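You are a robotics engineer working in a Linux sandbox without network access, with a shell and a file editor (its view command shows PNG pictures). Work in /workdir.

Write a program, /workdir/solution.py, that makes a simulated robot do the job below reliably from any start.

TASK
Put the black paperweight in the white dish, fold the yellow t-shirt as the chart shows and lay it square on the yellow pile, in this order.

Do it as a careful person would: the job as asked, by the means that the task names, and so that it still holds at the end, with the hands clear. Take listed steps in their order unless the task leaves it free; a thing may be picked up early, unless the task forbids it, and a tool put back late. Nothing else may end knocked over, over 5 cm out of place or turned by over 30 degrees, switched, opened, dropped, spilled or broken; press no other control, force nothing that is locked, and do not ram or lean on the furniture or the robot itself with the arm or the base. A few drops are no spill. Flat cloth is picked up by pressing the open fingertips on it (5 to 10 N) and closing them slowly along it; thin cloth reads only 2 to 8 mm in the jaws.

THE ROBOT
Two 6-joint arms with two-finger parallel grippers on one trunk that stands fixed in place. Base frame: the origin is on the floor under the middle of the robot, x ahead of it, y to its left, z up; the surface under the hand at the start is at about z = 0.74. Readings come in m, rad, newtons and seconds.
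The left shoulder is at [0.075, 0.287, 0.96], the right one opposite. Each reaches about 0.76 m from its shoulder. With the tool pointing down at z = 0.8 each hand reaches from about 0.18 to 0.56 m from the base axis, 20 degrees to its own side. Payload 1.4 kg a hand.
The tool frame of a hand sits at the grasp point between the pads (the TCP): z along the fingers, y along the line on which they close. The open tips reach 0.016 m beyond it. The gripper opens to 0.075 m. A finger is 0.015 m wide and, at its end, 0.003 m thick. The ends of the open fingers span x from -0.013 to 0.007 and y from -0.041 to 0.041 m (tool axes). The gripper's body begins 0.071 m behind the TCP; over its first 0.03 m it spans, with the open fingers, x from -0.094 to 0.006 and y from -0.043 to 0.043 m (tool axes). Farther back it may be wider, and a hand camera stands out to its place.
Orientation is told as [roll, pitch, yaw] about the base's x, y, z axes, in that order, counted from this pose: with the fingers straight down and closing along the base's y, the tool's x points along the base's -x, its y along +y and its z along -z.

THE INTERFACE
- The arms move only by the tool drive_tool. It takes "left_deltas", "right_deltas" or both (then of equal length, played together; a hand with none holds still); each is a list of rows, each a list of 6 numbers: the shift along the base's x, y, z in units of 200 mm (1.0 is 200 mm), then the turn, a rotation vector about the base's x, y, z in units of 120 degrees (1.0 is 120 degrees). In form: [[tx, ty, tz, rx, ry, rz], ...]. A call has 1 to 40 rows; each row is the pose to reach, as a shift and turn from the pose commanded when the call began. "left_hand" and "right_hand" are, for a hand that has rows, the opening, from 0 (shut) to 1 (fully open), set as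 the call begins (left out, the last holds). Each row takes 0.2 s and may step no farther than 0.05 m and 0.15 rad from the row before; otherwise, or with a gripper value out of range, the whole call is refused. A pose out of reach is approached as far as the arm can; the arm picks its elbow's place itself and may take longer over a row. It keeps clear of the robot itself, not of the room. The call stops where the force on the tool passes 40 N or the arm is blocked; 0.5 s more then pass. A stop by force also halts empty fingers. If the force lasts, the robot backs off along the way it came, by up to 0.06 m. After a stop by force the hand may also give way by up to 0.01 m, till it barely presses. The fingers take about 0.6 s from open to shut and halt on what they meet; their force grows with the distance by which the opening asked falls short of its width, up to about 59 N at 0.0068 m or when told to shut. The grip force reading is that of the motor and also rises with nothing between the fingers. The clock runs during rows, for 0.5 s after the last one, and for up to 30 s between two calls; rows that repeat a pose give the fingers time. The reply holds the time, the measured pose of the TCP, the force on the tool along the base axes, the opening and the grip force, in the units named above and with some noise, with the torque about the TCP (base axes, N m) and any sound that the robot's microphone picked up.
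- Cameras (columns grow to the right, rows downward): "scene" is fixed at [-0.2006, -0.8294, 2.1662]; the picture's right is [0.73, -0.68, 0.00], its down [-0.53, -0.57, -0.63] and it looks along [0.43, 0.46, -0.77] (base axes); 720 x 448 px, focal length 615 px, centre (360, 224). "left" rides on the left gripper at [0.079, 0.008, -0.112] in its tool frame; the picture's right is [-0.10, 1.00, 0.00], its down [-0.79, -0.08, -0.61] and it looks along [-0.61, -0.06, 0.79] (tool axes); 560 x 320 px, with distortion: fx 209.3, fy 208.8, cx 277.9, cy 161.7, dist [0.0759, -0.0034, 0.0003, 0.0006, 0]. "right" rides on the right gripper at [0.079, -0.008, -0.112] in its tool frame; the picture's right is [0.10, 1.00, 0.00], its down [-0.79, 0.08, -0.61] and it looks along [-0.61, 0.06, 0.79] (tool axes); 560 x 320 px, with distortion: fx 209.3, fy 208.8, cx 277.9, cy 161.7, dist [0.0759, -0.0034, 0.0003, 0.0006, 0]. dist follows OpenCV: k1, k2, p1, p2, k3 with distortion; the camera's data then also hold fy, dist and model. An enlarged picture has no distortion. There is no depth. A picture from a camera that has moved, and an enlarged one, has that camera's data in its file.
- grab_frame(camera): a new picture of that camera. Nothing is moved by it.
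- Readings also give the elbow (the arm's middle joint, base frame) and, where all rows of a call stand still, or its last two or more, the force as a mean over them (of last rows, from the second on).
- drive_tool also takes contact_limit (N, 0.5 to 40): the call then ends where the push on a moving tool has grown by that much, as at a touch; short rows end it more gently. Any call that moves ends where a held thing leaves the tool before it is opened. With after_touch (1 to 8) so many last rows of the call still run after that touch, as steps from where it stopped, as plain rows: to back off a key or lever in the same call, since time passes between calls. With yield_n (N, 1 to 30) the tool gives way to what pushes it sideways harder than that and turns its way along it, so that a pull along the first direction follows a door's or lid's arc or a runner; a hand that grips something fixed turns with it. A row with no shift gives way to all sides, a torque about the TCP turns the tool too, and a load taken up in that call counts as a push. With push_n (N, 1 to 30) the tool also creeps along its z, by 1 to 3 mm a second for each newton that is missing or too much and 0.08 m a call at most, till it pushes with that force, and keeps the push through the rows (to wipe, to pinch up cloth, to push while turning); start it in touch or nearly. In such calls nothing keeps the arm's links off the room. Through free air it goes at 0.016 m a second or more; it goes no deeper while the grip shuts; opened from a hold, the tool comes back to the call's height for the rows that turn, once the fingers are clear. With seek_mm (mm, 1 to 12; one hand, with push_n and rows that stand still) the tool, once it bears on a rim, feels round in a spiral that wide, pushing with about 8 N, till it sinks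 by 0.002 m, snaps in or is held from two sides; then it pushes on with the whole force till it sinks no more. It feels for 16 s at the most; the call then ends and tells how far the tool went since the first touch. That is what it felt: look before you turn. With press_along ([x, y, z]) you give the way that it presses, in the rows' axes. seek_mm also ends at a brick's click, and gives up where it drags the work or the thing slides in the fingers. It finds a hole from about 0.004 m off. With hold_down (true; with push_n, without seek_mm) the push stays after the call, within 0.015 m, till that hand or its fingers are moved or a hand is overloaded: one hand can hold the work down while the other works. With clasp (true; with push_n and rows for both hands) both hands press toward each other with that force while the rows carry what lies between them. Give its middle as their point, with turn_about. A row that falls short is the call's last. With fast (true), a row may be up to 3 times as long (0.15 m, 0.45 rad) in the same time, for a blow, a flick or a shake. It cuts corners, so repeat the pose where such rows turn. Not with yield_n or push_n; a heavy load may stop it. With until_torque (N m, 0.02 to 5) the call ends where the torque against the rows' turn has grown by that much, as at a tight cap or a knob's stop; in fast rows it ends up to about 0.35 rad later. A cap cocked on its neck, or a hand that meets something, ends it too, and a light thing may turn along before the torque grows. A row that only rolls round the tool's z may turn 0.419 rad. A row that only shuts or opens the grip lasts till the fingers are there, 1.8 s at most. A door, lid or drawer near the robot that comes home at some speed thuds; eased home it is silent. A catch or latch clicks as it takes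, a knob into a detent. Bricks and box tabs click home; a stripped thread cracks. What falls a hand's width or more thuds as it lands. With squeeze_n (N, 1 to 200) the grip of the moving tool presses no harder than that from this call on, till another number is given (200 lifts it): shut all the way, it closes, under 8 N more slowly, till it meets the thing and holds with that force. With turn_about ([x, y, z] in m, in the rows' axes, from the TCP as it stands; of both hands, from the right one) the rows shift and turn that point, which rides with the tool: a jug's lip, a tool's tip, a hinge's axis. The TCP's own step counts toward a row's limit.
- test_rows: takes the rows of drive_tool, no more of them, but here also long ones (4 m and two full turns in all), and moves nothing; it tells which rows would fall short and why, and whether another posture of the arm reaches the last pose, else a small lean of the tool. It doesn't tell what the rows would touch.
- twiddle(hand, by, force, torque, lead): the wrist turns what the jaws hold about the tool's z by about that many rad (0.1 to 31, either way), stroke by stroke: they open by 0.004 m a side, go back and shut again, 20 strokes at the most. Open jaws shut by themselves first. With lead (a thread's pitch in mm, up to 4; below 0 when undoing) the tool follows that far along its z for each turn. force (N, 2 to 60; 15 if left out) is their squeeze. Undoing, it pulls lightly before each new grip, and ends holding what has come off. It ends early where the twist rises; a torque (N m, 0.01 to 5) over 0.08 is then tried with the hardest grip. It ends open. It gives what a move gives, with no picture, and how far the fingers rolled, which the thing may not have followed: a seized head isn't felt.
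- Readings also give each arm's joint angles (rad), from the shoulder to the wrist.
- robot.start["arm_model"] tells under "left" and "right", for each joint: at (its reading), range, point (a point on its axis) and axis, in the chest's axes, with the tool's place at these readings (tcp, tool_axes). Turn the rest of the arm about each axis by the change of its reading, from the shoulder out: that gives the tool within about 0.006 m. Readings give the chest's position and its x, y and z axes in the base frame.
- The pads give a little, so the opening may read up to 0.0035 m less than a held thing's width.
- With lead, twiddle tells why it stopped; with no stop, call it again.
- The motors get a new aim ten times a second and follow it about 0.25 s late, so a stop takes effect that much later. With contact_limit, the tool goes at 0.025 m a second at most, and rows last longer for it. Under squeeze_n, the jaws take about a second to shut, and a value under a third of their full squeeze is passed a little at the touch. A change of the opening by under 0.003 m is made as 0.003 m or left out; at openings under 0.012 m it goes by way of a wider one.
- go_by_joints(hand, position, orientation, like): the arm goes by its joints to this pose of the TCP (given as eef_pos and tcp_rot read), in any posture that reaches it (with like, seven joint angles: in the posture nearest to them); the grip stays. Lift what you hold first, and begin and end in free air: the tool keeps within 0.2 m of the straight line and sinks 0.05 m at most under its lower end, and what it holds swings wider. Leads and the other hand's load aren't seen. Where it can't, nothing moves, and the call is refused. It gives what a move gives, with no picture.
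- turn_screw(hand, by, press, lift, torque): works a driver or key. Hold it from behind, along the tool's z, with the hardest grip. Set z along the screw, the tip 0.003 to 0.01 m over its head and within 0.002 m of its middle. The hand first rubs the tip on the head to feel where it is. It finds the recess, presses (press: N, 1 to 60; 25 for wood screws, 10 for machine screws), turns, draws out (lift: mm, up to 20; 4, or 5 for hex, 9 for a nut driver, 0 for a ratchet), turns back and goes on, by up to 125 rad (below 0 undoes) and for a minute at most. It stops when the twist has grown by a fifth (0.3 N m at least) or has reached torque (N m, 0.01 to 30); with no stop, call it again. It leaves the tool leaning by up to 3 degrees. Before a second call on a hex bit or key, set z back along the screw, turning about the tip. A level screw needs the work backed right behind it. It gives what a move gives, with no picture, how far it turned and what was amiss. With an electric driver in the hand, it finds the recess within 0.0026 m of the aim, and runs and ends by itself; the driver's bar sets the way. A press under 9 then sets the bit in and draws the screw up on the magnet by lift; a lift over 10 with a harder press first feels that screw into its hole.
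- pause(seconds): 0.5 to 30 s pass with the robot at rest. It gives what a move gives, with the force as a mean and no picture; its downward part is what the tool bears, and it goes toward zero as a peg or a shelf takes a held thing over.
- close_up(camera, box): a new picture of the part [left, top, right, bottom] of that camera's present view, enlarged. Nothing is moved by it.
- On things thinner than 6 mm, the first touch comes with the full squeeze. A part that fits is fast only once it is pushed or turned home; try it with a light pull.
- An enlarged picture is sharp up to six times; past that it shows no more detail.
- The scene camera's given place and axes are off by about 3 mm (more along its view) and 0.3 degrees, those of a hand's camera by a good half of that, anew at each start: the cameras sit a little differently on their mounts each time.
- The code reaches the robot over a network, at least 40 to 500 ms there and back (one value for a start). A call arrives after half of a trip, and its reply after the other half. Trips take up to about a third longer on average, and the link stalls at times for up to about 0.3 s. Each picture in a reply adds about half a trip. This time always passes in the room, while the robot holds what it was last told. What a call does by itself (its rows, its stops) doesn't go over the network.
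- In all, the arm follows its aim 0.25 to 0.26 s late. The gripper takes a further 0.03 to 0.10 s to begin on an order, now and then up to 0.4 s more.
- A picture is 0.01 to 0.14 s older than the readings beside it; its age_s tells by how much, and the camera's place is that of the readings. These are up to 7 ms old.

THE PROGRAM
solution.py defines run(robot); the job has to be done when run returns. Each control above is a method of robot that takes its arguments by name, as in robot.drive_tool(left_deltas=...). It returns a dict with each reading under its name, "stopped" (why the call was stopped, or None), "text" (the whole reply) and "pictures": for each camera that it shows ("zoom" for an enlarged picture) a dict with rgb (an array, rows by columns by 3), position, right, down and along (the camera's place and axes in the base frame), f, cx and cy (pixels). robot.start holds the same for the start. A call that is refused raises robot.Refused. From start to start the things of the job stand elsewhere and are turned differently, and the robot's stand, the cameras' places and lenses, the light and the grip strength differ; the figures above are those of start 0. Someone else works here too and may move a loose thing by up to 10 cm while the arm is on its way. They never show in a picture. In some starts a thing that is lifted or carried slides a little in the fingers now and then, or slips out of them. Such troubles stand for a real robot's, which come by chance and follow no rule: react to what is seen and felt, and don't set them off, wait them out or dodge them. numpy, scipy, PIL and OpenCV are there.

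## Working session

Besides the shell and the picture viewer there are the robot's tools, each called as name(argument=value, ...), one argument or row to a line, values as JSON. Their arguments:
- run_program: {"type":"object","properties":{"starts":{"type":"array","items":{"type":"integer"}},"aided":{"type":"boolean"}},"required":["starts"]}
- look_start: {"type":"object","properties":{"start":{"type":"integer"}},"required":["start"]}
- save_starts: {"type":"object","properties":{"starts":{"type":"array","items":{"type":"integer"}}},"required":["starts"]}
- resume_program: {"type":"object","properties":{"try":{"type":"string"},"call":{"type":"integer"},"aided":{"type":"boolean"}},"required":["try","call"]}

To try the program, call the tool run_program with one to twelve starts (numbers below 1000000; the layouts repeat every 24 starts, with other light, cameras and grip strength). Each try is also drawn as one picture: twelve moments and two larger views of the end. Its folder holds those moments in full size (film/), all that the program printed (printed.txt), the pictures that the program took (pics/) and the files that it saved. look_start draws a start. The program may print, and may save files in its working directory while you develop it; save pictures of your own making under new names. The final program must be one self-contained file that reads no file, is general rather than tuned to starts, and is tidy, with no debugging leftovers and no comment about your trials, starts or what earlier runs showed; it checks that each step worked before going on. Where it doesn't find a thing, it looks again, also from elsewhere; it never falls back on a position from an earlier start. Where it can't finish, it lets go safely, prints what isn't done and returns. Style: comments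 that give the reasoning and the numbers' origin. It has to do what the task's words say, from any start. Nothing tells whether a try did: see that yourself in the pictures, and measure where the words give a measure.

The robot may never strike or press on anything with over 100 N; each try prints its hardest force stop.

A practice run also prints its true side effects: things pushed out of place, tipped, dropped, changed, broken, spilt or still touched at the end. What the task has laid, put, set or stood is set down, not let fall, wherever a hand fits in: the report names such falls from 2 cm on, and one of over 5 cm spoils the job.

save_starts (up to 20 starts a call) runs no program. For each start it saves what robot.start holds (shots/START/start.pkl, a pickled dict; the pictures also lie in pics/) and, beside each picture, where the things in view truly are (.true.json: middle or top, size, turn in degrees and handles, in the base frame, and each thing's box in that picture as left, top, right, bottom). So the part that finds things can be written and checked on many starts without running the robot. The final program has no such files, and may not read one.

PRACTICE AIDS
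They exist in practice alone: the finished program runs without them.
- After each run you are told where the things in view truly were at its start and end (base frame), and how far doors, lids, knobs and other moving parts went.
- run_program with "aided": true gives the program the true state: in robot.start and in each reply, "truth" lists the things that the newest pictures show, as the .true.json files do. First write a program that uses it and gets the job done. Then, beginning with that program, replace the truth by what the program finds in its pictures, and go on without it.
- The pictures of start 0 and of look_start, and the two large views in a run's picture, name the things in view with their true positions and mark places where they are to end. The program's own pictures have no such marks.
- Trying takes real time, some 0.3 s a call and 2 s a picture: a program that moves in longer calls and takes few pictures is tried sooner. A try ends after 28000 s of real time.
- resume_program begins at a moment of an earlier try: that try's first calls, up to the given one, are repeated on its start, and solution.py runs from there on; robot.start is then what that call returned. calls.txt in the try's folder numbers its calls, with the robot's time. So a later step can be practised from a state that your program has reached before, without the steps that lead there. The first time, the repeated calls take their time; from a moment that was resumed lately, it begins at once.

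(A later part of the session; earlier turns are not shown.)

```bash
cd /workdir/dev; cat job2.py job3.py
```

```text
# ---------------------------------------------------------------------------- handling cloth

def pinch(hands, grips, inward, opening, tip_over, lag=0.0):
    """Takes the cloth's edge that lies between the fingers. The inner finger stays on the
    cloth while the outer one slides in under the edge, so the hand moves inward by half
    the opening, and by the lag that the cloth's resistance gives it. The jaws tip over by
    so many degrees, as far as the wrist allows, to bring the outer finger down to the
    table. Returns whether all hands hold cloth."""
    def tipped(hand, grip):
        poses = (Pose(grip.tip, lean(bearing(inward), angle) @ grip.axes) for angle in np.linspace(tip_over, 0, 10))
        return next((pose for pose in poses if hands.arm[hand].reaches(raised(pose, 0.03))), grip)

    grips = hands.come_down({h: tipped(h, grip) for h, grip in grips.items()}, 0.018, opening=opening, tag='low')  #T
    if grips: dbg('roll',[round(float(np.degrees(np.arcsin(g.axes[2,1]))),1) for g in grips.values()])  #D
    # Any faster, a fingertip that meets the bare table gives a knock of 40 N.
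    if not grips or hands.move({h: [grip, grip._replace(press=6)] for h, grip in grips.items()}, speed=0.03, tag='press'):  #T
        return False
    for share in 0.5, 1, 1:
        closing = {h: Pose(grip.tip + (share * opening / 2 + lag) * inward, grip.axes, 6) for h, grip in grips.items()}
        stopped = hands.move(closing, opening=(1 - share) * opening, speed=0.05, squeeze_n=30, rest=2 * (share == 1), tag='pinch'*(share==1))  #T
        # Layers that shift between the closing jaws can end a call; the closing goes on.
        if share == 1 and not stopped:
            return all(map(hands.holds, grips))
    return False


def carry_cloth(hands, waypoints, **options):
    """Takes the cloth through the waypoints, each a pose for every hand that holds it.
    After a stop it goes on from the nearest one."""
    which = list(waypoints[0])
    for _ in range(3):
        stopped = hands.move({hand: [poses[hand] for poses in waypoints] for hand in which}, **options)
        if not all(map(hands.holds, which)):
            raise Trouble("the shirt slipped out of the fingers")
        if stopped in (None, FELL_SHORT):
            return
        ways = [np.linalg.norm(poses[which[0]].tip - hands.goal[which[0]].tip) for poses in waypoints]
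        waypoints = waypoints[np.argmin(ways):]
    raise Trouble("an arm was stopped while it carried the shirt")


def let_go(hands, which, by=np.zeros(3), opening=0.025):
    """Opens while moving on by so much, which lays the gripped edge out flat, and rises."""
    hands.shift(which, by, opening=opening, speed=0.06)
    hands.shift(which, 0.06 * UP, speed=0.15)


def wipe(hands, paths, opening, press):
    """Draws the fingertips through the poses, pressing on the cloth."""
    hands.travel({hand: raised(path[0], 0.05) for hand, path in paths.items()}, opening=opening)
    hands.move({hand: [path[0]] + [pose._replace(press=press) for pose in path] + [path[-1], raised(path[-1], 0.05)]
                for hand, path in paths.items()}, speed=0.08, tag='wiped')  #T


# ---------------------------------------------------------------------------- sides and sleeves in

# At the hem each side is folded in 0.01 m farther than the chart's 0.18 m ask for: that end
# spreads again as it is turned over, and has to stay hidden under the upper half.
HALF_WIDTH = 0.08
# From the middle: the line about which a cuff is mirrored. The cloth slides in by a few
# millimetres as it is drawn, so this is more than half of the chart's 0.18 m.
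FOLD_LINE = 0.094
CUFF_TOP, CUFF_FOOT = vec(*HALF_SHIRT[3]), vec(*HALF_SHIRT[2])
ALONG_CUFF = unit(CUFF_FOOT - CUFF_TOP)
INTO_SLEEVE = vec(-ALONG_CUFF[1], ALONG_CUFF[0])
CUFF_ANGLE = bearing(-ALONG_CUFF)
STRIP_HEIGHTS = TABLE + 0.003, TABLE + 0.006
# While the sleeve is held, the fold is a roll.
ROLL_HEIGHTS = TABLE + 0.005, TABLE + 0.014
# Places along the shirt at which its width is measured.
STATIONS = np.array([0.025, 0.07, 0.12, 0.17, 0.22, 0.27, 0.32, 0.37])
# Tilted farther with its tips on the table, a hand brings its camera down to it.
LOW_TILT = 40


def sleeve_hand(hands, shirt, side):
    """The hand with the shorter way to the farther end of the sleeve's path."""
    ends = [shirt(0.31, side * v) for v in (0.235, -0.03)]
    return min(SIDE, key=lambda hand: max(np.linalg.norm(end - hands.arm[hand].base) for end in ends))


def find_sleeve(hands, hand, shirt, side):
    """The frame of a flat shirt whose sleeve lies where this one does."""
    def sleeve(u, v):
        return (side * v > 0.172) | ((side * v > 0) & (u > 0.35))

    target = shirt(0.3, side * 0.19)
    for distance, turn in (0.27, 0), (0.33, 25), (0.33, -25):
        view = hands.look_at(hand, target, distance, hands.arm[hand].bearing(target) + turn)
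        frame, share = refit(FLAT_SHIRT, shirt, [view], sleeve)
        dbg('sleeve',hand,round(share,2),(shirt.local(frame(0.31,side*0.23))-[0.31,side*0.23])*1e3,round(frame.yaw-shirt.yaw,1))  #D
        if share > 0.5:
            return frame
    raise Trouble("a sleeve was not found lying flat")


def cuff_grip(hands, hand, sleeve, side):
    """The place on the cuff (u, v on the left half) and the pose to pinch it. Near the
    cuff's top the pull keeps the shoulder taut; lower down is easier to reach."""
    for most in LOW_TILT, 47.5:
        for along in np.arange(0.04, 0.09, 0.01):
            place = CUFF_TOP + along * ALONG_CUFF + 0.016 * INTO_SLEEVE
            with suppress(OutOfReach):
                pose = hands.level(hand, sleeve(*place * (1, side), 0.001), sleeve.yaw + side * CUFF_ANGLE, most=most)
                dbg('along',round(along,3),'tilt',np.degrees(np.arccos(min(1,-pose.axes[2,2]))).round())  #D
                return place, touching(pose)
    raise OutOfReach("a cuff is out of reach")


def take_cuff(hands, hand, shirt, side):
    """Pinches the cuff. Returns the place held (u, v on the left half) and where it lay."""
    mirror, opening = vec(1, side), 0.03
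    for tip_over in 0, 3, -3, 5:
        sleeve = find_sleeve(hands, hand, shirt, side)
        place, grip = cuff_grip(hands, hand, sleeve, side)
        inward = sleeve(*INTO_SLEEVE * mirror) - sleeve.origin
        if pinch(hands, {hand: grip}, inward, opening, tip_over):
            place = place + INTO_SLEEVE * opening / 2
            return place, shirt.local(sleeve(*place * mirror)) * mirror
        let_go(hands, [hand], opening=opening)
    raise Trouble("a cuff could not be pinched")


def side_edge(edges, frame, side, stations, near=0.11):
    """How far from the middle the shirt's edge lies at each of the stations along u."""
    return np.array([near + edges.beyond(frame, u, side * near, side * 90, gate=0.07) for u in stations])


def near_hem(edge):
    """An edge's distance from the middle 0.04 m from the hem, or nan. Edges are about
    straight, so a stretch that the fingers hide does not matter."""
    seen = np.isfinite(edge) & (STATIONS < 0.25)
    return np.polyval(np.polyfit(STATIONS[seen], edge[seen], 1), 0.04) if seen.sum() > 1 else np.nan


def roll_at_hem(view, shirt, side, other):
    """How far out the rolling fold is. The other side's edge is known to lie at other,
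    and tells how far the shirt has slid."""
    roll = side_edge(Edges([view], ROLL_HEIGHTS), shirt, side, STATIONS)
    far = side_edge(Edges([view], SHIRT_HEIGHTS if other > 0.15 else STRIP_HEIGHTS), shirt, -side, STATIONS, other)
    dbg('watch',view.arm.name,(roll*1e3).round(),(far*1e3).round()[:5],round(other*1e3),'hem',round(1e3*Edges([view],SHIRT_HEIGHTS).beyond(shirt,0,side*0.03,180),0))  #D
    return near_hem(roll) + np.nan_to_num(near_hem(far) - other)


def fold_side(hands, shirt, side, other):
    """Draws the sleeve over to its mirror image about the fold's line; the side follows.
    Before it is let go, the other hand watches the hem's end come in to the line."""
    hand, mirror = sleeve_hand(hands, shirt, side), vec(1, side)
    watcher = LEFT if hand == RIGHT else RIGHT
    hands.park(watcher)
    place, start = take_cuff(hands, hand, shirt, side)
    radius = place[1] - FOLD_LINE
    # The bend takes up 0.005 m. The hem's end is left too wide, as it can only be drawn in.
    end = vec(place[0] + 0.004 * (side < 0), FOLD_LINE - radius + 0.005)
    # The tips stay over the layers, of which the second sleeve has more under it.
    landing = 0.016 if side < 0 else 0.02

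    def pose(place, height, share=1):
        tip, yaw = shirt(*place * mirror, height), shirt.yaw + side * CUFF_ANGLE * (1 - 2 * share)
        with suppress(OutOfReach):
            return {hand: touching(hands.level(hand, tip, yaw))}
        return {hand: touching(hands.leaning(hand, tip, tool_axes(yaw, 30)))}

    # A low arc peels the side over; a high one would lift the body and drag it along.
    arc = (0.1, 0.13, 0.4), (0.3, 0.25, 0.8), (0.5, 0.29, 1), (0.7, 0.22, 1), (0.9, 0.08, 1), (1, 0, 1)
    path = [pose(start + share * (end - start), arch * radius + rise * landing, share) for share, arch, rise in arc]
    carry_cloth(hands, path, speed=0.12, tag='over')  #T
    # The watcher keeps clear of the robot's stand, and on its own side of the other arm.
    outward = vec(1, SIDE[watcher], 1)
    post = np.maximum(shirt(0.08, SIDE[watcher] * 0.15, 0.16) * outward, (0.27, 0.02, 0)) * outward
    hands.travel({watcher: hands.leaning(watcher, post, tool_axes(shirt.yaw - SIDE[watcher] * 90, 5))},
                 opening=FULL_OPENING, rest=2)
    # A step toward the collar swings the fold, and draws its end in by up to twice as much.
    # Beyond 0.036 m it would only drag the shirt. With the fold hidden, 0.012 m is a fair mean.
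    drawn = 0.0
    for _ in range(6):
        view = hands.look(watcher)
        excess = np.nan_to_num(roll_at_hem(view, shirt, side, other) - HALF_WIDTH, nan=2 * (0.012 - drawn))
        dbg('excess',round(excess*1e3,1)); hands.draw('w',view,shirt)  #D
        if excess < 0.006 or drawn > 0.036:
            break
        step = np.clip(excess / 3, 0.003, 0.012)
        drawn += step
        # Lifted off the body, the side does not rub on it.
        hop = [pose(end + (share * step, 0.006), landing + 0.022) for share in (0, 1)]
        end[0] += step
        carry_cloth(hands, hop + [pose(end, landing)], speed=0.08, rest=1, tag='more')  #T
    hands.park(watcher)
    let_go(hands, [hand], 0.035 * (shirt(*INTO_SLEEVE * (-1, side)) - shirt.origin))
    hands.park(RIGHT)


def view_of(hands, frame, u, v=0.0):
    """A view of all the shirt's length, from over (u, v). The picture ends just left of
    what the camera aims at, so it aims to the left."""
    return hands.look_at(LEFT, frame(u, v) + (0, 0.04, 0), 0.38, (frame.yaw + 90) % 180 - 180, -12)


NECK = HALF_SHIRT[-1][0]
WIDE_GATES = 0.05, 0.03, 0.015, 0.006, 0.004


def collar(u, v):
    return (np.abs(v) < 0.07) & (u > 0.4)


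def locate_shirt(hands, shirt):
    """The flat shirt, which may have been moved since it was last seen."""
    for v in 0, 0.06, -0.06:
        view = view_of(hands, shirt, 0.22, v)
        seen = rough_place(FLAT_SHIRT, view, SHIRT_HEIGHTS, shirt.yaw + np.arange(-24, 25, 4), shirt.origin, 0.15)
        seen, share = refit(FLAT_SHIRT, seen, [view], everywhere)
        dbg('flat',shirt.local(seen.origin)*1e3,round(seen.yaw-shirt.yaw,1),round(share,2))  #D
        if share > 0.35:
            # The survey saw it from many sides, and is the better measure of an unmoved shirt.
            moved = max(np.linalg.norm(seen(u, 0) - shirt(u, 0)) for u in (0, NECK)) > 0.008
            return seen if moved else shirt
    raise Trouble("the shirt was not found lying flat")


def fold_sides(hands, shirt):
    shirt = locate_shirt(hands, shirt)
    fold_side(hands, shirt, -1, HALF_SHIRT[0][1])
    views = [view_of(hands, shirt, 0.22, v) for v in (-0.04, 0.1)]
    shirt, share = refit(FLAT_SHIRT, shirt, views, lambda u, v: v > -0.04)
    edge = side_edge(Edges(views[:1], STRIP_HEIGHTS), shirt, -1, STATIONS)
    dbg('right edge',(edge*1e3).round(),round(share,2)); hands.draw('a',views[0],shirt)  #D
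    # From the other side, where the watcher is, the roll's foot shows 0.006 m farther in.
    fold_side(hands, shirt, 1, np.nan_to_num(near_hem(edge), nan=0.088) - 0.006)
    return shirt


def locate_strip(hands, strip):
    """The frame of the shirt with both sides in, along the middle between them from the
    hem on, and how far to the left of that the neck lies."""
    views = []
    for v in 0, -0.04, 0.04:
        views.append(view_of(hands, strip, 0.22, v))
        top, share = refit(FLAT_SHIRT, strip, views, collar, WIDE_GATES)
        edges = Edges(views, STRIP_HEIGHTS)
        left, right = (side_edge(edges, strip, side, STATIONS) for side in (1, -1))
        seen = np.isfinite(left + right)
        hem = -edges.beyond(strip, 0, 0, 180, length=0.1)
        if np.isnan(hem) and share > 0.5:
            hem = strip.local(top(NECK, 0))[0] - NECK
        dbg('strip',(left*1e3).round(),(right*1e3).round(),((left+right)*1e3).round(),round(share,2),round(hem,3))  #D
        # With a side still out it would be 0.25 m wide.
        if seen.sum() > 3 and np.isfinite(hem) and np.nanmedian(left + right) < 0.22:
            slope, middle = np.polyfit(STATIONS[seen], (left - right)[seen] / 2, 1)
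            strip = Frame(*strip(hem, middle)[:2], strip.yaw + np.degrees(slope))
            dbg('neck',strip.local(top(0.434,0))*1e3); hands.draw('b',views[-1],strip)  #D
            return strip, strip.local(top(NECK, 0))[1] * (share > 0.5)
    raise Trouble("the shirt was not found with its sides folded in")


# ---------------------------------------------------------------------------- hem up to collar

# Nearer than this to the robot's stand, the wrists do not fit in over the hem.
HEM_PLACE = 0.235
# The hands lean apart on the hem. At this tilt their bodies clear each other by 0.02 m
# with the fingertips so far from the middle.
HEM_TILT, LEAST_SPREAD = 26, 0.066
# Where the fold lies, from the middle of a folded shirt toward its neck.
FOLD = PILE.corners[0, 0]


def make_room_at_hem(hands, strip):
    """Slides the shirt forward by its neck till the hem is clear of the robot's stand.
    Returns what locate_strip finds then."""
    for _ in range(4):
        strip, neck = locate_strip(hands, strip)
        way = HEM_PLACE - strip.origin[0]
        if way < 0.006:
            return strip, neck
        # The soft arm and the cloth's slack take up 0.008 m.
        end = strip(0.418 + way, 0, 0.002)
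        pose = touching(hands.level(LEFT, end, (hands.arm[LEFT].bearing(end) + strip.yaw) / 2))
        wipe(hands, {LEFT: [Pose(pose.tip - (way + 0.008) * strip.u, pose.axes), pose]}, FULL_OPENING, 4)
        strip = Frame(*strip(way, 0)[:2], strip.yaw)
    raise Trouble("the hem is too near the robot to be taken")


def side_by_side(frame, u, height, spread, lead, pull):
    """The fingertips of both hands on an edge that they pull this way (along u, up). The
    left hand is ahead by lead, the right one behind by as much."""
    lead = lead * unit(vec(*pull))
    return {hand: frame(u + side * lead[0], spread[hand], height + side * lead[1]) for hand, side in SIDE.items()}


def hem_poses(hands, frame, u, height, spread, lead=0.0):
    # On its way over, the hem points away from about 0.17 m up the shirt.
    tips = side_by_side(frame, u, height, spread, lead, (u - 0.17, height))
    return {hand: hands.leaning(hand, tips[hand], tool_axes(frame.yaw - side * 90, HEM_TILT)) for hand, side in SIDE.items()}


def take_hem(hands, strip, opening):
    """Pinches the hem near both corners, each hand going by what its own camera sees.
    Returns the lead that keeps both sides equally taut, or None."""
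    hands.travel(hem_poses(hands, strip, 0.03, 0.1, {h: side * LEAST_SPREAD for h, side in SIDE.items()}),
                 opening=FULL_OPENING, rest=2)
    grips, hem = {}, {}
    for hand, side in SIDE.items():
        edges = Edges([hands.look(hand)], STRIP_HEIGHTS)
        hem[hand] = -np.nan_to_num(edges.beyond(strip, 0, side * 0.055, 180, gate=0.03))
        corner = HALF_WIDTH + np.nan_to_num(edges.beyond(strip, 0.03, side * HALF_WIDTH, side * 90, gate=0.03))
        dbg('hem',hand,round(hem[hand],3),round(corner,3))  #D
        # A finger's width in from the corner, the pinch holds the folded-in side as well.
        place = strip(hem[hand] + opening / 2, side * max(corner - 0.014, LEAST_SPREAD), 0.004)
        grips[hand] = touching(hands.level(hand, place, strip.yaw - side * 90, HEM_TILT))
    # The four layers are about 0.005 m thick: 8 degrees across the opening.
    return (hem[RIGHT] - hem[LEFT]) / 2 if pinch(hands, grips, strip.u, opening, tip_over=8) else None


def fold_hem(hands, strip):
    opening = 0.032
    for _ in range(3):
        strip, neck = make_room_at_hem(hands, strip)
        hands.shirt(); hands.mark('strip',strip)  #D
        lead = take_hem(hands, strip, opening)
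        if lead is not None:
            break
        let_go(hands, SIDE, -0.02 * strip.u, opening)
        hands.park(RIGHT)
    else:
        raise Trouble("the hem could not be pinched")

    # Pinching gathers the hem; 0.005 m more a side keeps it from sagging.
    spread = {hand: strip.local(hands.where(hand).tip)[1] + side * 0.005 for hand, side in SIDE.items()}
    dbg('lead',round(lead,4),'neck',round(neck,4))  #D

    def carry(frame, waypoints):
        poses = [hem_poses(hands, frame, u, height, spread, lead) for u, height in waypoints]
        carry_cloth(hands, poses, speed=0.12, rest=1, tag='hem')  #T

    # Lifting the hem draws the shirt nearer, which brings the collar into reach.
    under = 0.26 - strip.origin[0]
    carry(strip, [(opening, 0.03), (under, 0.12), (under, 0.19)])
    strip = Frame(*strip(under + 0.312 - NECK, 0)[:2], strip.yaw)
    for waypoints in [(0.22, 0.187), (0.3, 0.14)], [(0.36, 0.085)]:
        carry(strip, waypoints)
        views = [hands.look(hand) for hand in SIDE]
        seen, share = refit(FLAT_SHIRT, strip, views, collar)
        dbg('collar',strip.local(seen(NECK,0))*1e3,round(seen.yaw-strip.yaw,1),round(share,2))  #D
        if share > 0.4:
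            strip = Frame(*(seen(NECK, 0) - NECK * strip.u - neck * strip.v)[:2], strip.yaw)
    # The held place stops short of the neck by the gripped length, which unrolls as it is let go.
    carry(strip, [(NECK - 0.044, 0.036)])
    let_go(hands, SIDE, 0.035 * strip.u)
    hands.shirt()  #D
    hands.park(RIGHT)
    return locate_package(hands, Frame(*strip(0.215 - FOLD, 0)[:2], strip.yaw))
```

```bash
cd /workdir/dev; cat job4.py job5.py
```

```text
# ---------------------------------------------------------------------------- over, onto the pile

PACKAGE_HEIGHTS = TABLE + 0.008, TABLE + 0.016


def locate_package(hands, package):
    """The frame of the shirt with its hem up, which has the outline of those on the pile."""
    stations = np.arange(-0.08, 0.08, 0.04)
    for v in 0, -0.03, 0.03:
        view = view_of(hands, package, 0, v)
        seen = rough_place(PILE, view, PACKAGE_HEIGHTS, package.yaw + np.arange(-35, 36, 5), package.origin, 0.1)
        seen, share = refit(PILE, seen, [view], everywhere, (0.02, 0.012, 0.008), PACKAGE_HEIGHTS)
        # The fit clings to one side of a shirt that is wider or narrower than the outline.
        edges = Edges([view], PACKAGE_HEIGHTS)
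        fold = edges.beyond(seen, FOLD, 0, 180, length=0.12, gate=0.025)
        left, right = (side_edge(edges, seen, side, stations) for side in (1, -1))
        both = np.isfinite(left + right)
        dbg('package',(left*1e3).round(),(right*1e3).round(),'fold',(np.array([edges.beyond(seen,FOLD,w,180,gate=0.025) for w in (-0.055,0,0.055)])*1e3).round(),round(share,2),round(seen.yaw,1)); hands.top('pk',[view],seen,u=(-0.15,0.15),v=(-0.13,0.13),z=0.012,marks=[PILE.corners])  #D
        if share > 0.45 and np.isfinite(fold) and both.sum() > 2:
            slope, middle = np.polyfit(stations[both], (left - right)[both] / 2, 1)
            return Frame(*seen(-fold, middle)[:2], seen.yaw + np.degrees(slope))
    raise Trouble("the shirt was not found with its hem folded up")


def view_of_pile(hands, pile):
    return hands.look_at(RIGHT, pile(0, -0.02, 0.035), 0.39, pile.yaw + 90, -12)


def locate_pile(hands, near):
    """The pile, from straight above. If it is not near there any more, it is sought."""
    for pile in chain([near], piles(right_side(hands))):
        for _ in range(3):
            pile, before = find_pile(view_of_pile(hands, pile), pile.origin, 0.13), pile
            if pile is None:
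                break
            if np.linalg.norm(pile.origin - before.origin) < 0.02:
                return pile
    raise Trouble("the pile was not found")


def turn_left_to_make(package, pile):
    """How far the shirt has to be turned clockwise to lie the other way than the pile."""
    return (package.yaw - pile.yaw - 90) % 360 - 90


def spin(hands, package, pile):
    """Turns the folded shirt half round on the table, under the left hand's open fingertips.
    Tipped over from there toward the robot, it lies the same way as the pile."""
    # Its corners sweep a circle that has to clear the pile and the table's edge. It ends
    # nearer, where the wrists can bend back over its far end.
    spot = vec(0.39, max(0.02, pile.origin[1] + 0.27), TABLE + 0.005)
    end = spot - (0.04, 0, 0)
    for _ in range(3):
        start, turn = package(0, 0, 0.005), turn_left_to_make(package, pile)
        # The cloth lags the fingers by about 7 degrees.
        turn += 7 * np.sign(turn)
        middle = (hands.arm[LEFT].bearing(start) + hands.arm[LEFT].bearing(end)) / 2
        places = list(np.linspace(start, spot, 4)) + [spot, spot, end]
        path = [hands.leaning(LEFT, place, tool_axes(middle + (0.5 - share) * turn))
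                for place, share in zip(places, np.linspace(0, 1, 7))]
        wipe(hands, {LEFT: path}, FULL_OPENING, 3)
        package = locate_package(hands, Frame(*end[:2], pile.yaw + 180))
        if abs(turn_left_to_make(package, pile)) < 12 and np.linalg.norm(package.origin - end) < 0.03:
            return package
    raise Trouble("the folded shirt could not be turned round")


# Heading and tilt of each hand on the fold. The left one has far to reach to the pile.
FOLD_GRIP = {LEFT: (-90, 35), RIGHT: (72, 25)}
# Its more slanting fingers hold more of the cloth's length free, so it leads (along, up).
FOLD_LEAD = vec(0.0075, 0.002)


def near_stand(x):
    """The lean (degrees) that keeps a wrist ahead of the robot's stand with the tips at x."""
    return np.clip((0.24 - x) * 500, 0, 22)


def fold_poses(hands, frame, u, height, spread, pull, toe):
    """Both hands on the fold, which they pull this way (along u, up), with their tips
    swung inward by toe (degrees). To reach farther both lean about the fold itself."""
    # Any other turn twists the cloth, so only a far pile gets a twist, or a nearer place.
    for twist, nearer in (0, 0), (10, 0), (20, 0), (10, 0.02), (10, 0.04), (20, 0.06):
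        tips = side_by_side(frame, u - nearer, height, spread, FOLD_LEAD, pull)
        turns = {LEFT: lean(frame.yaw - 90, toe + twist), RIGHT: rotation(-np.radians(twist) * UP) @ lean(frame.yaw + 90, toe)}
        for more in np.arange(-near_stand(tips[LEFT][0]), 76, 2.5):
            poses = {hand: Pose(tips[hand], lean(frame.yaw, more) @ turns[hand] @ tool_axes(frame.yaw + yaw, tilt))
                     for hand, (yaw, tilt) in FOLD_GRIP.items()}
            if all(hands.arm[hand].reaches(pose) for hand, pose in poses.items()):
                if twist: dbg('twist',twist,nearer,more)  #D
                return poses
    raise OutOfReach("the pile is out of reach")


def take_fold(hands, package):
    """Pinches the fold with both hands. Returns a frame on it that points away from the collar."""
    opening = 0.056
    # All the layers read 0.006 m or more. With less, a folded-in side may swing out.
    for least in 0.0058, 0.005, 0:
        edge = Frame(*package(FOLD, 0)[:2], (package.yaw % 360) - 180)
        # The outer finger comes down 0.016 m clear of the fold. On top of it, it would take
        # less of the lower half than the other hand does, and that half would hang askew.
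        places = {hand: edge(0.016 - opening / 2, side * 0.07, 0.003) for hand, side in SIDE.items()}
        grips = {hand: touching(hands.level(hand, places[hand], edge.yaw + yaw, tilt))
                 for hand, (yaw, tilt) in FOLD_GRIP.items()}
        hands.travel({hand: raised(grip, 0.08) for hand, grip in grips.items()}, opening=opening)
        # The folded shirt is about 0.016 m thick: 18 degrees across the opening.
        if pinch(hands, grips, -edge.u, opening, tip_over=18, lag=0.012) and min(map(hands.opening, SIDE)) > least:
            return edge
        let_go(hands, SIDE, 0.02 * edge.u, opening)
        hands.park(RIGHT)
        package = locate_package(hands, package)
    raise Trouble("the fold could not be pinched")


# The fold's ways, up from the table and down onto the pile: along, up and toe. Hanging, the
# folded-in sides flare out toward their free ends, and fingers toed inward hold them together.
# It hangs 0.205 m long. The collar comes down just past the pile's end and is drawn onto it
# as the fold swings back round it, which keeps both halves stretched.
WAY_UP = (-0.05, 0.06, 5), (-0.09, 0.15, 10), (-0.1, OVER_PILE + 0.215, 10)
WAY_DOWN = np.array([(0.13, 0.215, 10), (0.13, 0.195, 10), (0.09, 0.18, 10), (0.04, 0.145, 10), (-0.01, 0.1, 7),
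                     (-0.05, 0.055, 3), (-0.083, 0.028, 0)]) + (0, OVER_PILE, 0)


def turn_onto_pile(hands, package, pile):
    """Lifts the shirt by its fold, and lays it on the pile from the collar on."""
    edge = take_fold(hands, package)
    # Pinching gathers the fold; 0.004 m more a side keeps it from sagging.
    spread = {hand: edge.local(hands.where(hand).tip)[1] + side * 0.004 for hand, side in SIDE.items()}

    def poses(frame, waypoints, plumb):
        return [fold_poses(hands, frame, u, height, spread, (u - plumb, height), toe) for u, height, toe in waypoints]

    carry_cloth(hands, poses(edge, WAY_UP, WAY_UP[-1][0]), speed=0.12, rest=1, tag='carry')  #T
    hands.own(edge)  #D
    # The gripped length unrolls over the last 0.02 m, as the fingers open.
    over, *down, open_at = poses(pile, [*WAY_DOWN, WAY_DOWN[-1] - (0.02, 0, 0)], WAY_DOWN[0, 0])
    carry_cloth(hands, [over], speed=0.15, rest=1, tag='carry')  #T
    hands.own(pile)  #D
    carry_cloth(hands, down, speed=0.1, rest=1, tag='carry')  #T
    hands.own(pile)  #D
    hands.move(open_at, speed=0.06, opening=0.04)
    hands.shift(SIDE, 0.06 * UP, speed=0.15)


def print_offset(view, pile):
    """How far to the left of the pile's middle the top shirt's print lies; 0 if none is seen."""
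    u, v = np.meshgrid(np.arange(-0.085, 0.07, 0.002), np.arange(-0.08, 0.081, 0.002), indexing="ij")
    printed = sample(view.yellow, view.pixels(pile(u[..., None], v[..., None], OVER_PILE + 0.028))) < YELLOW
    labels = cv2.connectedComponents(cv2.morphologyEx(np.uint8(printed), cv2.MORPH_OPEN, np.ones((3, 3))))[1]
    largest = labels == 1 + np.argmax(np.bincount(labels.ravel(), minlength=2)[1:])
    # The print covers a third of this field.
    return v[largest].mean() if largest.mean() > 0.15 else 0.0


def centre_top_half(hands, pile):
    """Slides the upper half across under the fingertips till its print is in the middle."""
    for _ in range(2):
        view = view_of_pile(hands, pile)
        offset = print_offset(view, pile)
        dbg('print',round(offset*1e3,1)); hands.top('pile0',[view],pile,u=(-0.15,0.15),v=(-0.13,0.13),z=0.06,marks=[PILE.corners])  #D
        if abs(offset) < 0.008:
            break
        # It swings about the fold, and the print follows the fingers by about half their way.
        places = pile(0.01, offset, OVER_PILE + 0.016), pile(0.013, -0.7 * offset, OVER_PILE + 0.016)
        wipe(hands, {RIGHT: [hands.leaning(RIGHT, place, tool_axes(pile.yaw + 70)) for place in places]}, FULL_OPENING, 2)
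        hands.verdict('nudged')  #D


PILE_STATIONS = np.arange(-0.08, 0.081, 0.02)
TOP_SHIRT_HEIGHTS = PILE_TOP, PILE_TOP + 0.012


def past_sides(hands, pile):
    """For each side, how far the cloth reaches past the pile at each of the stations."""
    # Shut, the fingers hide only the neck.
    view = hands.look_at(RIGHT, pile(0, 0, OVER_PILE), 0.39, pile.yaw, -17, opening=0)
    edges = Edges([view], TOP_SHIRT_HEIGHTS)
    past = {side: np.array([edges.beyond(pile, u, side * 0.09, side * 90, 0.02, 0.07) for u in PILE_STATIONS])
            for side in (1, -1)}
    dbg('over',(past[1]*1e3).round(),(past[-1]*1e3).round()); hands.top('pile',[view],pile,u=(-0.15,0.15),v=(-0.13,0.13),z=0.06,marks=[PILE.corners])  #D
    if min(np.isfinite(values).sum() for values in past.values()) < 3:
        raise Trouble("the shirt was not seen on the pile")
    return past


def tuck_in(hands, pile, side, u):
    """Pushes what sticks out at this side in, with the flat of the shut fingers. They rise
    under it as they near the pile, and pass 0.007 m over the pile's own top."""
    way = (0.135, -0.004), (0.103, -0.003), (0.095, 0.006), (0.078, 0.007), (0.11, 0.012), (0.11, 0.06)
    path = [hands.leaning(RIGHT, pile(u, side * v, OVER_PILE + height), tool_axes(pile.yaw)) for v, height in way]
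    hands.travel({RIGHT: raised(path[0], 0.04)}, opening=0)
    hands.move({RIGHT: path}, speed=0.06, tag='tuck')  #T
    hands.verdict('tucked'); hands.things()  #D


def square_up(hands, pile):
    """Tidies the shirt on the pile. Returns how far it then reaches past the pile's outline."""
    centre_top_half(hands, pile)
    past = past_sides(hands, pile)
    for side in 1, -1:
        for _ in range(2):
            # The chart lets nothing stick out over 0.01 m, and the shirt is a little narrower than the pile.
            if np.nanmax(past[side]) < 0.008:
                break
            tuck_in(hands, pile, side, PILE_STATIONS[np.nanargmax(past[side])])
            past = past_sides(hands, pile)
    view = view_of_pile(hands, pile)
    edges = Edges([view], TOP_SHIRT_HEIGHTS)
    ends = [edges.beyond(pile, u, v, facing) for u, facing in ((FOLD, 180), (0.106, 0)) for v in (-0.05, 0, 0.05)]
    dbg('ends',(np.array(ends)*1e3).round(),'print',round(print_offset(view,pile)*1e3,1)); hands.top('pile2',[view],pile,u=(-0.15,0.15),v=(-0.13,0.13),z=0.06,marks=[PILE.corners])  #D
    return np.nanmax(np.r_[past[1], past[-1], ends])


def lay_on_pile(hands, package, pile):
    package = spin(hands, package, pile)
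    hands.park(LEFT)
    pile = locate_pile(hands, pile)
    hands.mark('pile',pile); hands.mark('spun',package)  #D
    turn_onto_pile(hands, package, pile)
    hands.verdict('laid'); hands.mark('laid',pile)  #D
    hands.park(LEFT)
    past = square_up(hands, pile)
    hands.park(RIGHT); hands.verdict('end'); hands.side_cam(pile); hands.snap('laid',half=0.15)  #D
    # The chart allows 0.017 m, and the measure errs by up to 0.003 m.
    if past > 0.02:
        raise Trouble(f"the shirt reaches {past:.3f} m past the pile's edge")


# ---------------------------------------------------------------------------- the job

def withdraw(hands):
    """Sets down whatever is still held and takes both hands clear, as far as they will go."""
    for hand in SIDE:
        hands.take_stock(hand)
        hands.start_from_reading(hand)
    for step in hands.set_down, lambda: hands.park(RIGHT), lambda: hands.park(LEFT):
        with suppress(Trouble, hands.robot.Refused):
            step()


def run(robot):
    hands = Hands(robot)
    hands = Dbg(robot)  #D
    to_do = ["paperweight into the dish", "sides and sleeves in", "hem up to the collar", "shirt square on the pile"]
    try:
        shirt = survey(hands)
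        pile = put_weight_in_dish(hands)
        hands.things(); hands.mark('pile',pile); hands.mark('shirt',shirt)  #D
        del to_do[0]
        shirt = fold_sides(hands, shirt)
        hands.mark('sides',shirt)  #D
        del to_do[0]
        package = fold_hem(hands, shirt)
        hands.mark('pack',package)  #D
        del to_do[0]
        lay_on_pile(hands, package, pile)
        print("The paperweight is in the dish, and the shirt lies folded on the pile.")
    except (Trouble, robot.Refused) as trouble:
        import traceback; hands.say('CRASH',traceback.format_exc())  #D
        print(f"Stopped: {trouble}. Not done: {'; '.join(to_do)}.")
    withdraw(hands)
```

```bash
cd /workdir/dev; cat dbg.py; cat dry.py; cat sm.sh lg.sh; ls /workdir/runs | tail -15
```

```text
# ---- development helpers
import time, json, pickle
np.set_printoptions(precision=4, suppress=True, linewidth=190)
KEYS = __KEYS__
CAL = __CAL__
LOG=open('log.txt','a')
def dbg(*a): print('   ',*[np.round(x,3 if np.nanmax(np.abs(x),initial=0)<1.5 else 0) if isinstance(x,np.ndarray) else x for x in a],file=LOG,flush=True)
class Dbg(Hands):
    def __init__(s, robot):
        if CAL: robot.start.setdefault('arm_model',CAL['model']); robot.start.setdefault('chest position',[0,0,0.96])
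        super().__init__(robot); s.n=0; s.pics=True; s.t0=time.time(); s.scene=robot.start.get('pictures',{}).get('scene'); s.tr={}; s.note(robot.start)
        p=np.r_[robot.start['left_eef_pos'],robot.start['right_eef_pos']]
        s.start=min(KEYS,key=lambda k:np.linalg.norm(p-KEYS[k]))
        if CAL:
            s.start=CAL['start']; s.scene=None; json.dump(CAL,open('cal.json','w'))
            for h in SIDE:
                s.arm[h].error=np.array(CAL['error'][h]); p=np.array(s.state[h+'_eef_pos']); r=list(s.state[h+'_tcp_rot'])
                s.start_from_reading(h)
                s.call('go_by_joints',hand=h,position=p.tolist(),orientation=r,like=list(s.state[h+'_joint angles']))
            s.n=0
    def note(s,r):
        for o in r.get('truth',[]):
            if o['name']=='folded yellow t-shirt' and o['centre'][2]<0.76: continue
            s.tr[o['name']]=o
    def say(s,*a): print(*a,file=LOG,flush=True)
    def call(s, control, **kw):
        r=super().call(control,**kw); s.n+=1; s.note(r)
        if r.get('stopped'): s.say(f'   !![{s.n}] STOP',str(r['stopped'])[:200])
        for l in r['text'].split('\n'):
            if 'reach' in l or 'sound' in l or 'hear' in l or 'left the' in l: s.say(f'   !![{s.n}]',l[:260])
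        return r
    def move(s, paths, tag='', **kw):
        r=super().move(paths,**kw)
        far=any(np.linalg.norm(s.where(h).tip-s.goal[h].tip)>0.016 for h in paths)
        if tag or far: s.say(f"[{s.n}] {tag or 'FAR':6} t={s.state['time']:.0f} w={time.time()-s.t0:.0f} "+' | '.join(f"{h[0]} {s.where(h).tip.round(3)} e={((s.where(h).tip-s.goal[h].tip)*1e3).round().astype(int)} {np.degrees(np.linalg.norm(turn_between(s.where(h).axes,s.goal[h].axes))):.0f}d F={np.round(s.state[h+'_wrist_force']).astype(int)} o={s.opening(h)*1e3:.1f}" for h in paths))
        return r
    def look(s,h):
        pic=s.call('grab_frame',camera=h)['pictures'][h]; a=(pic,s.angles(h),*s.reading(h))
        pickle.dump(dict(pic={k:(np.array(v) if hasattr(v,'shape') else v) for k,v in dict(pic).items()},q=a[1],tcp=a[2],tool=a[3],h=h,error=s.arm[h].error,truth=dict(s.tr),model=s.robot.start['arm_model'][h]),open(f'{s.n:03d}_{h}.pkl','wb'))
        return View(pic,s.arm[h],*a[1:])
    def surveyed(s,S,n):
        json.dump(dict(model=s.robot.start['arm_model'],error={h:s.arm[h].error.tolist() for h in SIDE},S=[*S.origin[:2],S.yaw]),open('cal.json','w'))
        if 'yellow t-shirt' in s.tr: T=s.true_shirt(); s.say('shirt',np.r_[(S.origin-T.origin)[:2]*1e3,S.yaw-T.yaw].round(1),n)
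    def things(s):
        if s.tr: s.say('    T',*[np.round(s.tr[n]['centre'],3) if n in s.tr else None for n in ('black paperweight','white dish','folded yellow t-shirt')])
    def shirt(s):
        if not s.robot.start.get('truth'): return
        s.call('grab_frame',camera='scene'); t=s.tr['yellow t-shirt']
        s.say('    TS neck',np.round(t['neck'],3),'own',np.round(t['own_corners'],3)[:,:2].tolist(),'top',t['top_z'])
    def side_cam(s,Q):
        s.aim_at=Q(0,0,0.07); s.travel({LEFT:s.leaning(LEFT,Q(0.0,0.2,0.11),tool_axes(-92,62))},opening=0.075)
    def snap(s,name,h=LEFT,half=0.17):
        tip,tool=s.where(h)[:2]; c=tip+tool@vec(0.082,0.008*SIDE[h],-0.128); d=tool.T@(s.aim_at-c); sg=SIDE[h]
        R=np.array([[-0.10*sg,1,0],[-0.79,-0.08*sg,-0.61],[-0.61,-0.06*sg,0.79]]); d=R@d; u,v,w=278+209*d[0]/d[2],162+209*d[1]/d[2],209*half/d[2]
        s.save(name,s.call('close_up',camera=h,box=[int(max(0,u-w)),int(max(0,v-w*4/7)),int(min(560,u+w)),int(min(320,v+w*4/7))])['pictures']['zoom']['rgb'][::-1,::-1])
    def verdict(s,name=''):
        if not s.robot.start.get('truth'): return
        s.call('grab_frame',camera='scene'); t=s.tr['yellow t-shirt']; p=s.tr['folded yellow t-shirt']; Q=Frame(*p['centre'][:2],p['yaw']+90)
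        c=Q.local(np.array(t['corners']))*1e3; c=c[np.argsort(np.arctan2(c[:,1],c[:,0]))]
        s.say('VERDICT',name,'corners',c.round().astype(int).tolist(),'neck',(Q.local(t['neck'])*1e3).round(),'own',(Q.local(np.array(t['own_corners']))*1e3).round().astype(int).tolist(),'top',round((t['top_z']-0.782)*1e3))
    def own(b,F,tag=''):
        if not b.robot.start.get('truth'): return
        b.call('grab_frame',camera='scene'); t=b.tr['yellow t-shirt']; o=np.array(t['own_corners'][:2]+[t['neck']])
        c=(b.where(LEFT).tip+b.where(RIGHT).tip)/2; L=np.c_[F.local(o)-F.local(c),o[:,2]-TABLE]; k=(F.local(np.array(t['corners']))-F.local(c))[:,1]
        b.say('OWN',tag,round((c[2]-TABLE)*1e3),(L*1e3).round().astype(int).tolist(),'v',round(k.max()*1e3),round(k.min()*1e3))
    def mark(s,name,F):
        s.say(f'MARK {name} call {s.n}'); c=json.load(open('cal.json')); c[name]=[*F.origin[:2],F.yaw]; json.dump(c,open('cal.json','w'))
    def zoom(s, p, half=0.15):
        if s.scene is None: s.scene = s.call('grab_frame',camera='scene')['pictures']['scene']
        c = s.scene
        d = np.array(p)-c['position']; z = d@c['along']
        u = c['cx']+c['f']*(d@c['right'])/z; v = c['cy']+c['f']*(d@c['down'])/z; w = c['f']*half/z
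        try: s.save('z',s.call('close_up', camera='scene', box=[int(max(0,u-w*1.3)), int(max(0,v-w)), int(min(720,u+w*1.3)), int(min(448,v+w))])['pictures']['zoom']['rgb'])
        except Exception as e: s.say('zoom',e)
    def tips(s,h,name=None):
        p=s.call('close_up',camera=h,box=[170,60,390,200])['pictures']['zoom']
        if name: s.save(name,p['rgb'])
    def save(s,name,rgb): cv2.imwrite(f'{s.n:03d}_{name}.png',np.clip(rgb*min(2.5,max(1,215/np.percentile(rgb,97))),0,255).astype(np.uint8)[...,::-1])
    def true_shirt(s):
        c=np.array(s.tr['yellow t-shirt']['own_corners']); o=(c[0]+c[1])/2; return Frame(o[0],o[1],bearing((c[2]+c[3])/2-o))
    def draw(s,name,w,S): s.top(name,[w],S,marks=[[(0,0.091),(0.43,0.091),(0.43,-0.091),(0,-0.091)]],u=(-0.03,0.47),v=(-0.125,0.125))
    def top(s,name,views,F,u=(-0.05,0.5),v=(-0.28,0.28),z=0.005,marks=()):
        U,W=np.meshgrid(np.arange(u[1],u[0],-0.001),np.arange(v[1],v[0],-0.001),indexing='ij')
        P=F.origin+U[...,None]*F.u+W[...,None]*F.v+z*UP; out=[]
        for w in views:
            im=np.clip(sample(w.rgb,w.pixels(P)),0,255).astype(np.uint8)
            for m in marks: cv2.polylines(im,[np.array([((v[1]-b)*1e3,(u[1]-a)*1e3) for a,b in m]).round().astype(np.int32)],True,(200,0,0),1)
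            out.append(im)
        s.save(name,np.hstack(out))
"""Kinematic dry run of the whole job over made-up layouts: finds poses out of reach."""
import sys,glob,json,traceback
import numpy as np
src=''.join(open(f'/workdir/dev/{n}.py').read() for n in 'core see job1 job2 job3 job4'.split())
src='\n'.join(l for l in src.split('\n') if not l.rstrip().endswith('#D'))
exec(src)
for l in open('/workdir/dev/dbg.py'):
    if l.startswith('P='): exec(l)
class Fake(Hands):
    def __init__(s,c):
        s.arm={k:Arm(k,c['model'][k],vec(0,0,0.96)) for k in SIDE}; s.aim={k:s.arm[k].zero.copy() for k in SIDE}; s.goal={}; s.shut=dict.fromkeys(SIDE,False); s.op={}; s.notes=[]; s.stage=''
        for k in SIDE: s.arm[k].error=np.array(c['error'][k]); s.goal[k]=Pose(*s.arm[k].true_pose(s.aim[k])[:2])
        s.thick=0.0065
    def where(s,h): return s.goal[h]
    def opening(s,h): return s.thick if s.shut[h] else s.op.get(h,0.075)
    def look(s,h): return None
    def move(s,paths,opening=None,**k):
        for h,path in paths.items():
            worst=0; low=1
            for p in [path] if isinstance(path,Pose) else path:
                a=s.goal[h]; n=max(1,int(max(np.linalg.norm(p.tip-a.tip),0.25*np.linalg.norm(turn_between(a.axes,p.axes)))/0.04))
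                for i in range(n):
                    w=between(a,p,(i+1)/n); s.aim[h],m=s.arm[h].solve(w,s.aim[h]); t,ax,_=s.arm[h].true_pose(s.aim[h])
                    worst=max(worst,np.linalg.norm(t-w.tip),0.1*np.linalg.norm(turn_between(ax,w.axes)))
                s.goal[h]=p
            if worst>0.008: s.notes.append(f'{sys._getframe(1).f_code.co_name}/{sys._getframe(2).f_code.co_name} {h[0]} {worst*1e3:.0f}')
            if opening is not None: s.shut[h]=opening==0; s.op[h]=opening
class Edges:
    def __init__(s,*a): pass
    def beyond(s,f,u,v,facing,*a,**k): return 0.01*(abs(u-0.08)<1e-6) if a else 0.0
def refit(shape,frame,*a,**k): return frame,1.0
def locate_shirt(h,S): view_of(h,S,0.22); return S
def locate_strip(h,S): view_of(h,S,0.22); return S,0.0
def locate_package(h,S): view_of(h,S,0,0); return S
def locate_pile(h,Q): view_of_pile(h,Q); return Q
def print_offset(*a): return -0.02
def roll_at_hem(*a): return np.nan
def side_edge(e,f,side,st,near=0): return np.full(len(st),0.088)
def job(c,S,Q,dish):
    b=Fake(c)
    def stage(f):
        try: return f()
        except Trouble as e: b.notes.append('TROUBLE '+str(e)+' '+'/'.join(x.name for x in traceback.extract_tb(e.__traceback__)[2:]))
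    def surv():
        b.travel({LEFT: b.level(LEFT, vec(0.38, 0.24, 0.94), -75),RIGHT: b.level(RIGHT, vec(0.36, -0.14, 0.94), 80)})
        for u, v, height, turn, tilt in (0.27, 0.19, 0.13, -40, 0), (0.12, 0.15, 0.16, 30, -5), (0.09, 0.16, 0.09, -40, -10):
            goals = {}
            for hand, side in SIDE.items():
                tip = np.maximum(S(u, side * v, height), (0.27, -1, 0)); goals[hand] = b.level(hand, tip, b.arm[hand].bearing(tip) + side * turn, tilt)
            b.travel(goals)
    def weight():
        b.park(LEFT); away=b.arm[RIGHT].bearing(dish); b.look_at(RIGHT,dish,0.25,away)
        tilt=np.degrees(np.arccos(-b.level(RIGHT, dish + 0.06 * UP + 0.005 * heading(away), away, 5).axes[2, 2]))
        w=Q(-0.018,0.004,OVER_PILE); b.look_at(RIGHT,Q(0,0,OVER_PILE),0.28,b.arm[RIGHT].bearing(Q.origin)); b.look_at(RIGHT,w,0.2,b.arm[RIGHT].bearing(w),tilt)
        b.thick=0.046; take_weight(b,w,tilt); globals()['find_dish']=lambda *a,**k:None; carry_weight(b,dish,Q,tilt); b.thick=0.0065; b.park(RIGHT)
    stage(surv); stage(weight); stage(lambda:fold_sides(b,S)); F=stage(lambda:fold_hem(b,S))
    F=F and stage(lambda:spin(b,F,Q))
    if F: stage(lambda:(b.park(LEFT),locate_pile(b,Q),turn_onto_pile(b,F,Q),b.park(LEFT),square_up(b,Q)))
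    return b.notes
if __name__=='__main__':
    rng=np.random.default_rng(int(sys.argv[1])); cals=[json.load(open(f)) for f in sorted(glob.glob('/workdir/runs/05[23]_start*/cal.json'))]
    for i in range(int(sys.argv[2])):
        t=rng.choice([0,0.05,0.1]); c=cals[rng.integers(len(cals))]
        S=Frame(t+rng.uniform(0.15,0.205),rng.choice([-0.01,0.02,0.06,0.1,0.15,0.19,0.22]),rng.uniform(-5,5))
        Q=Frame(t+rng.uniform(0.295,0.33),rng.choice([-0.235,-0.26,-0.3,-0.33,-0.35]),rng.uniform(-8,8))
        dish=vec(Q.origin[0]+rng.uniform(0.19,0.28),rng.uniform(-0.42,-0.15),DISH_FLOOR)
        print(np.r_[S.origin[:2],S.yaw].round(2),np.r_[Q.origin[:2],Q.yaw].round(2),dish[:2].round(2),job(c,S,Q,dish),flush=True)
#!/bin/bash
# one block per start
for d in $(ls -d /workdir/runs/$1_start* | sort -V); do echo "S${d##*start} $(grep -hE 'excess|right edge|strip \[|lead' $d/log.txt | sed 's/\.\([] ]\)/\1/g; s/  */ /g; s/\[ /[/g; s/nan/-/g' | awk '/excess/{printf "%d ",$2} /right edge/{printf "| %s %s %s | ",$3,$6,$10} /strip/{if(!s){s=1;n=split($0,a,"] ");split(a[1],l," ");split(a[3],w," ");printf "| L%s %s %s] W%s %s %s]",l[2],l[5],l[9],w[1],w[4],w[8]}} /lead/{printf " ld %d nk %d",$2*1000,$4*1000}')"
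echo "   $(grep -h OWN $d/log.txt | head -2 | sed 's/.*]] v/v/' | tr '\n' ' ') $(grep -h VERD $d/log.txt | tail -1 | sed 's/.*corners//; s/, /,/g; s/\.//g; s/  */ /g; s/\(own \[\[[^]]*\],\[[^]]*\]\).*top/\1 top/')"; grep -hE '!!.*STOP|^<run|^[A-Za-z]*Error' $d/log.txt | cut -c1-130; done
#!/bin/bash
# usage: lg.sh run 'regex' [starts]
r=$1; p=$2; shift; shift
if [ $# = 0 ]; then ds=$(ls -d /workdir/runs/${r}_start* | sort -V); else ds=$(for s in "$@"; do echo /workdir/runs/${r}_start$s; done); fi
for d in $ds; do echo "== ${d##*start}"; grep -hE "$p|!!|^<run|^[A-Za-z]*Error" $d/log.txt | sed 's/\.\([] ]\)/\1/g; s/  */ /g; s/\[ /[/g; s/nan/-/g; s/, /,/g; s/approached as far as the arm can: //' | cut -c1-170; done
057_start74
058_start74
059_start74
060_start100
060_start101
060_start102
060_start103
060_start104
060_start105
060_start106
060_start107
060_start96
060_start97
060_start98
060_start99
```

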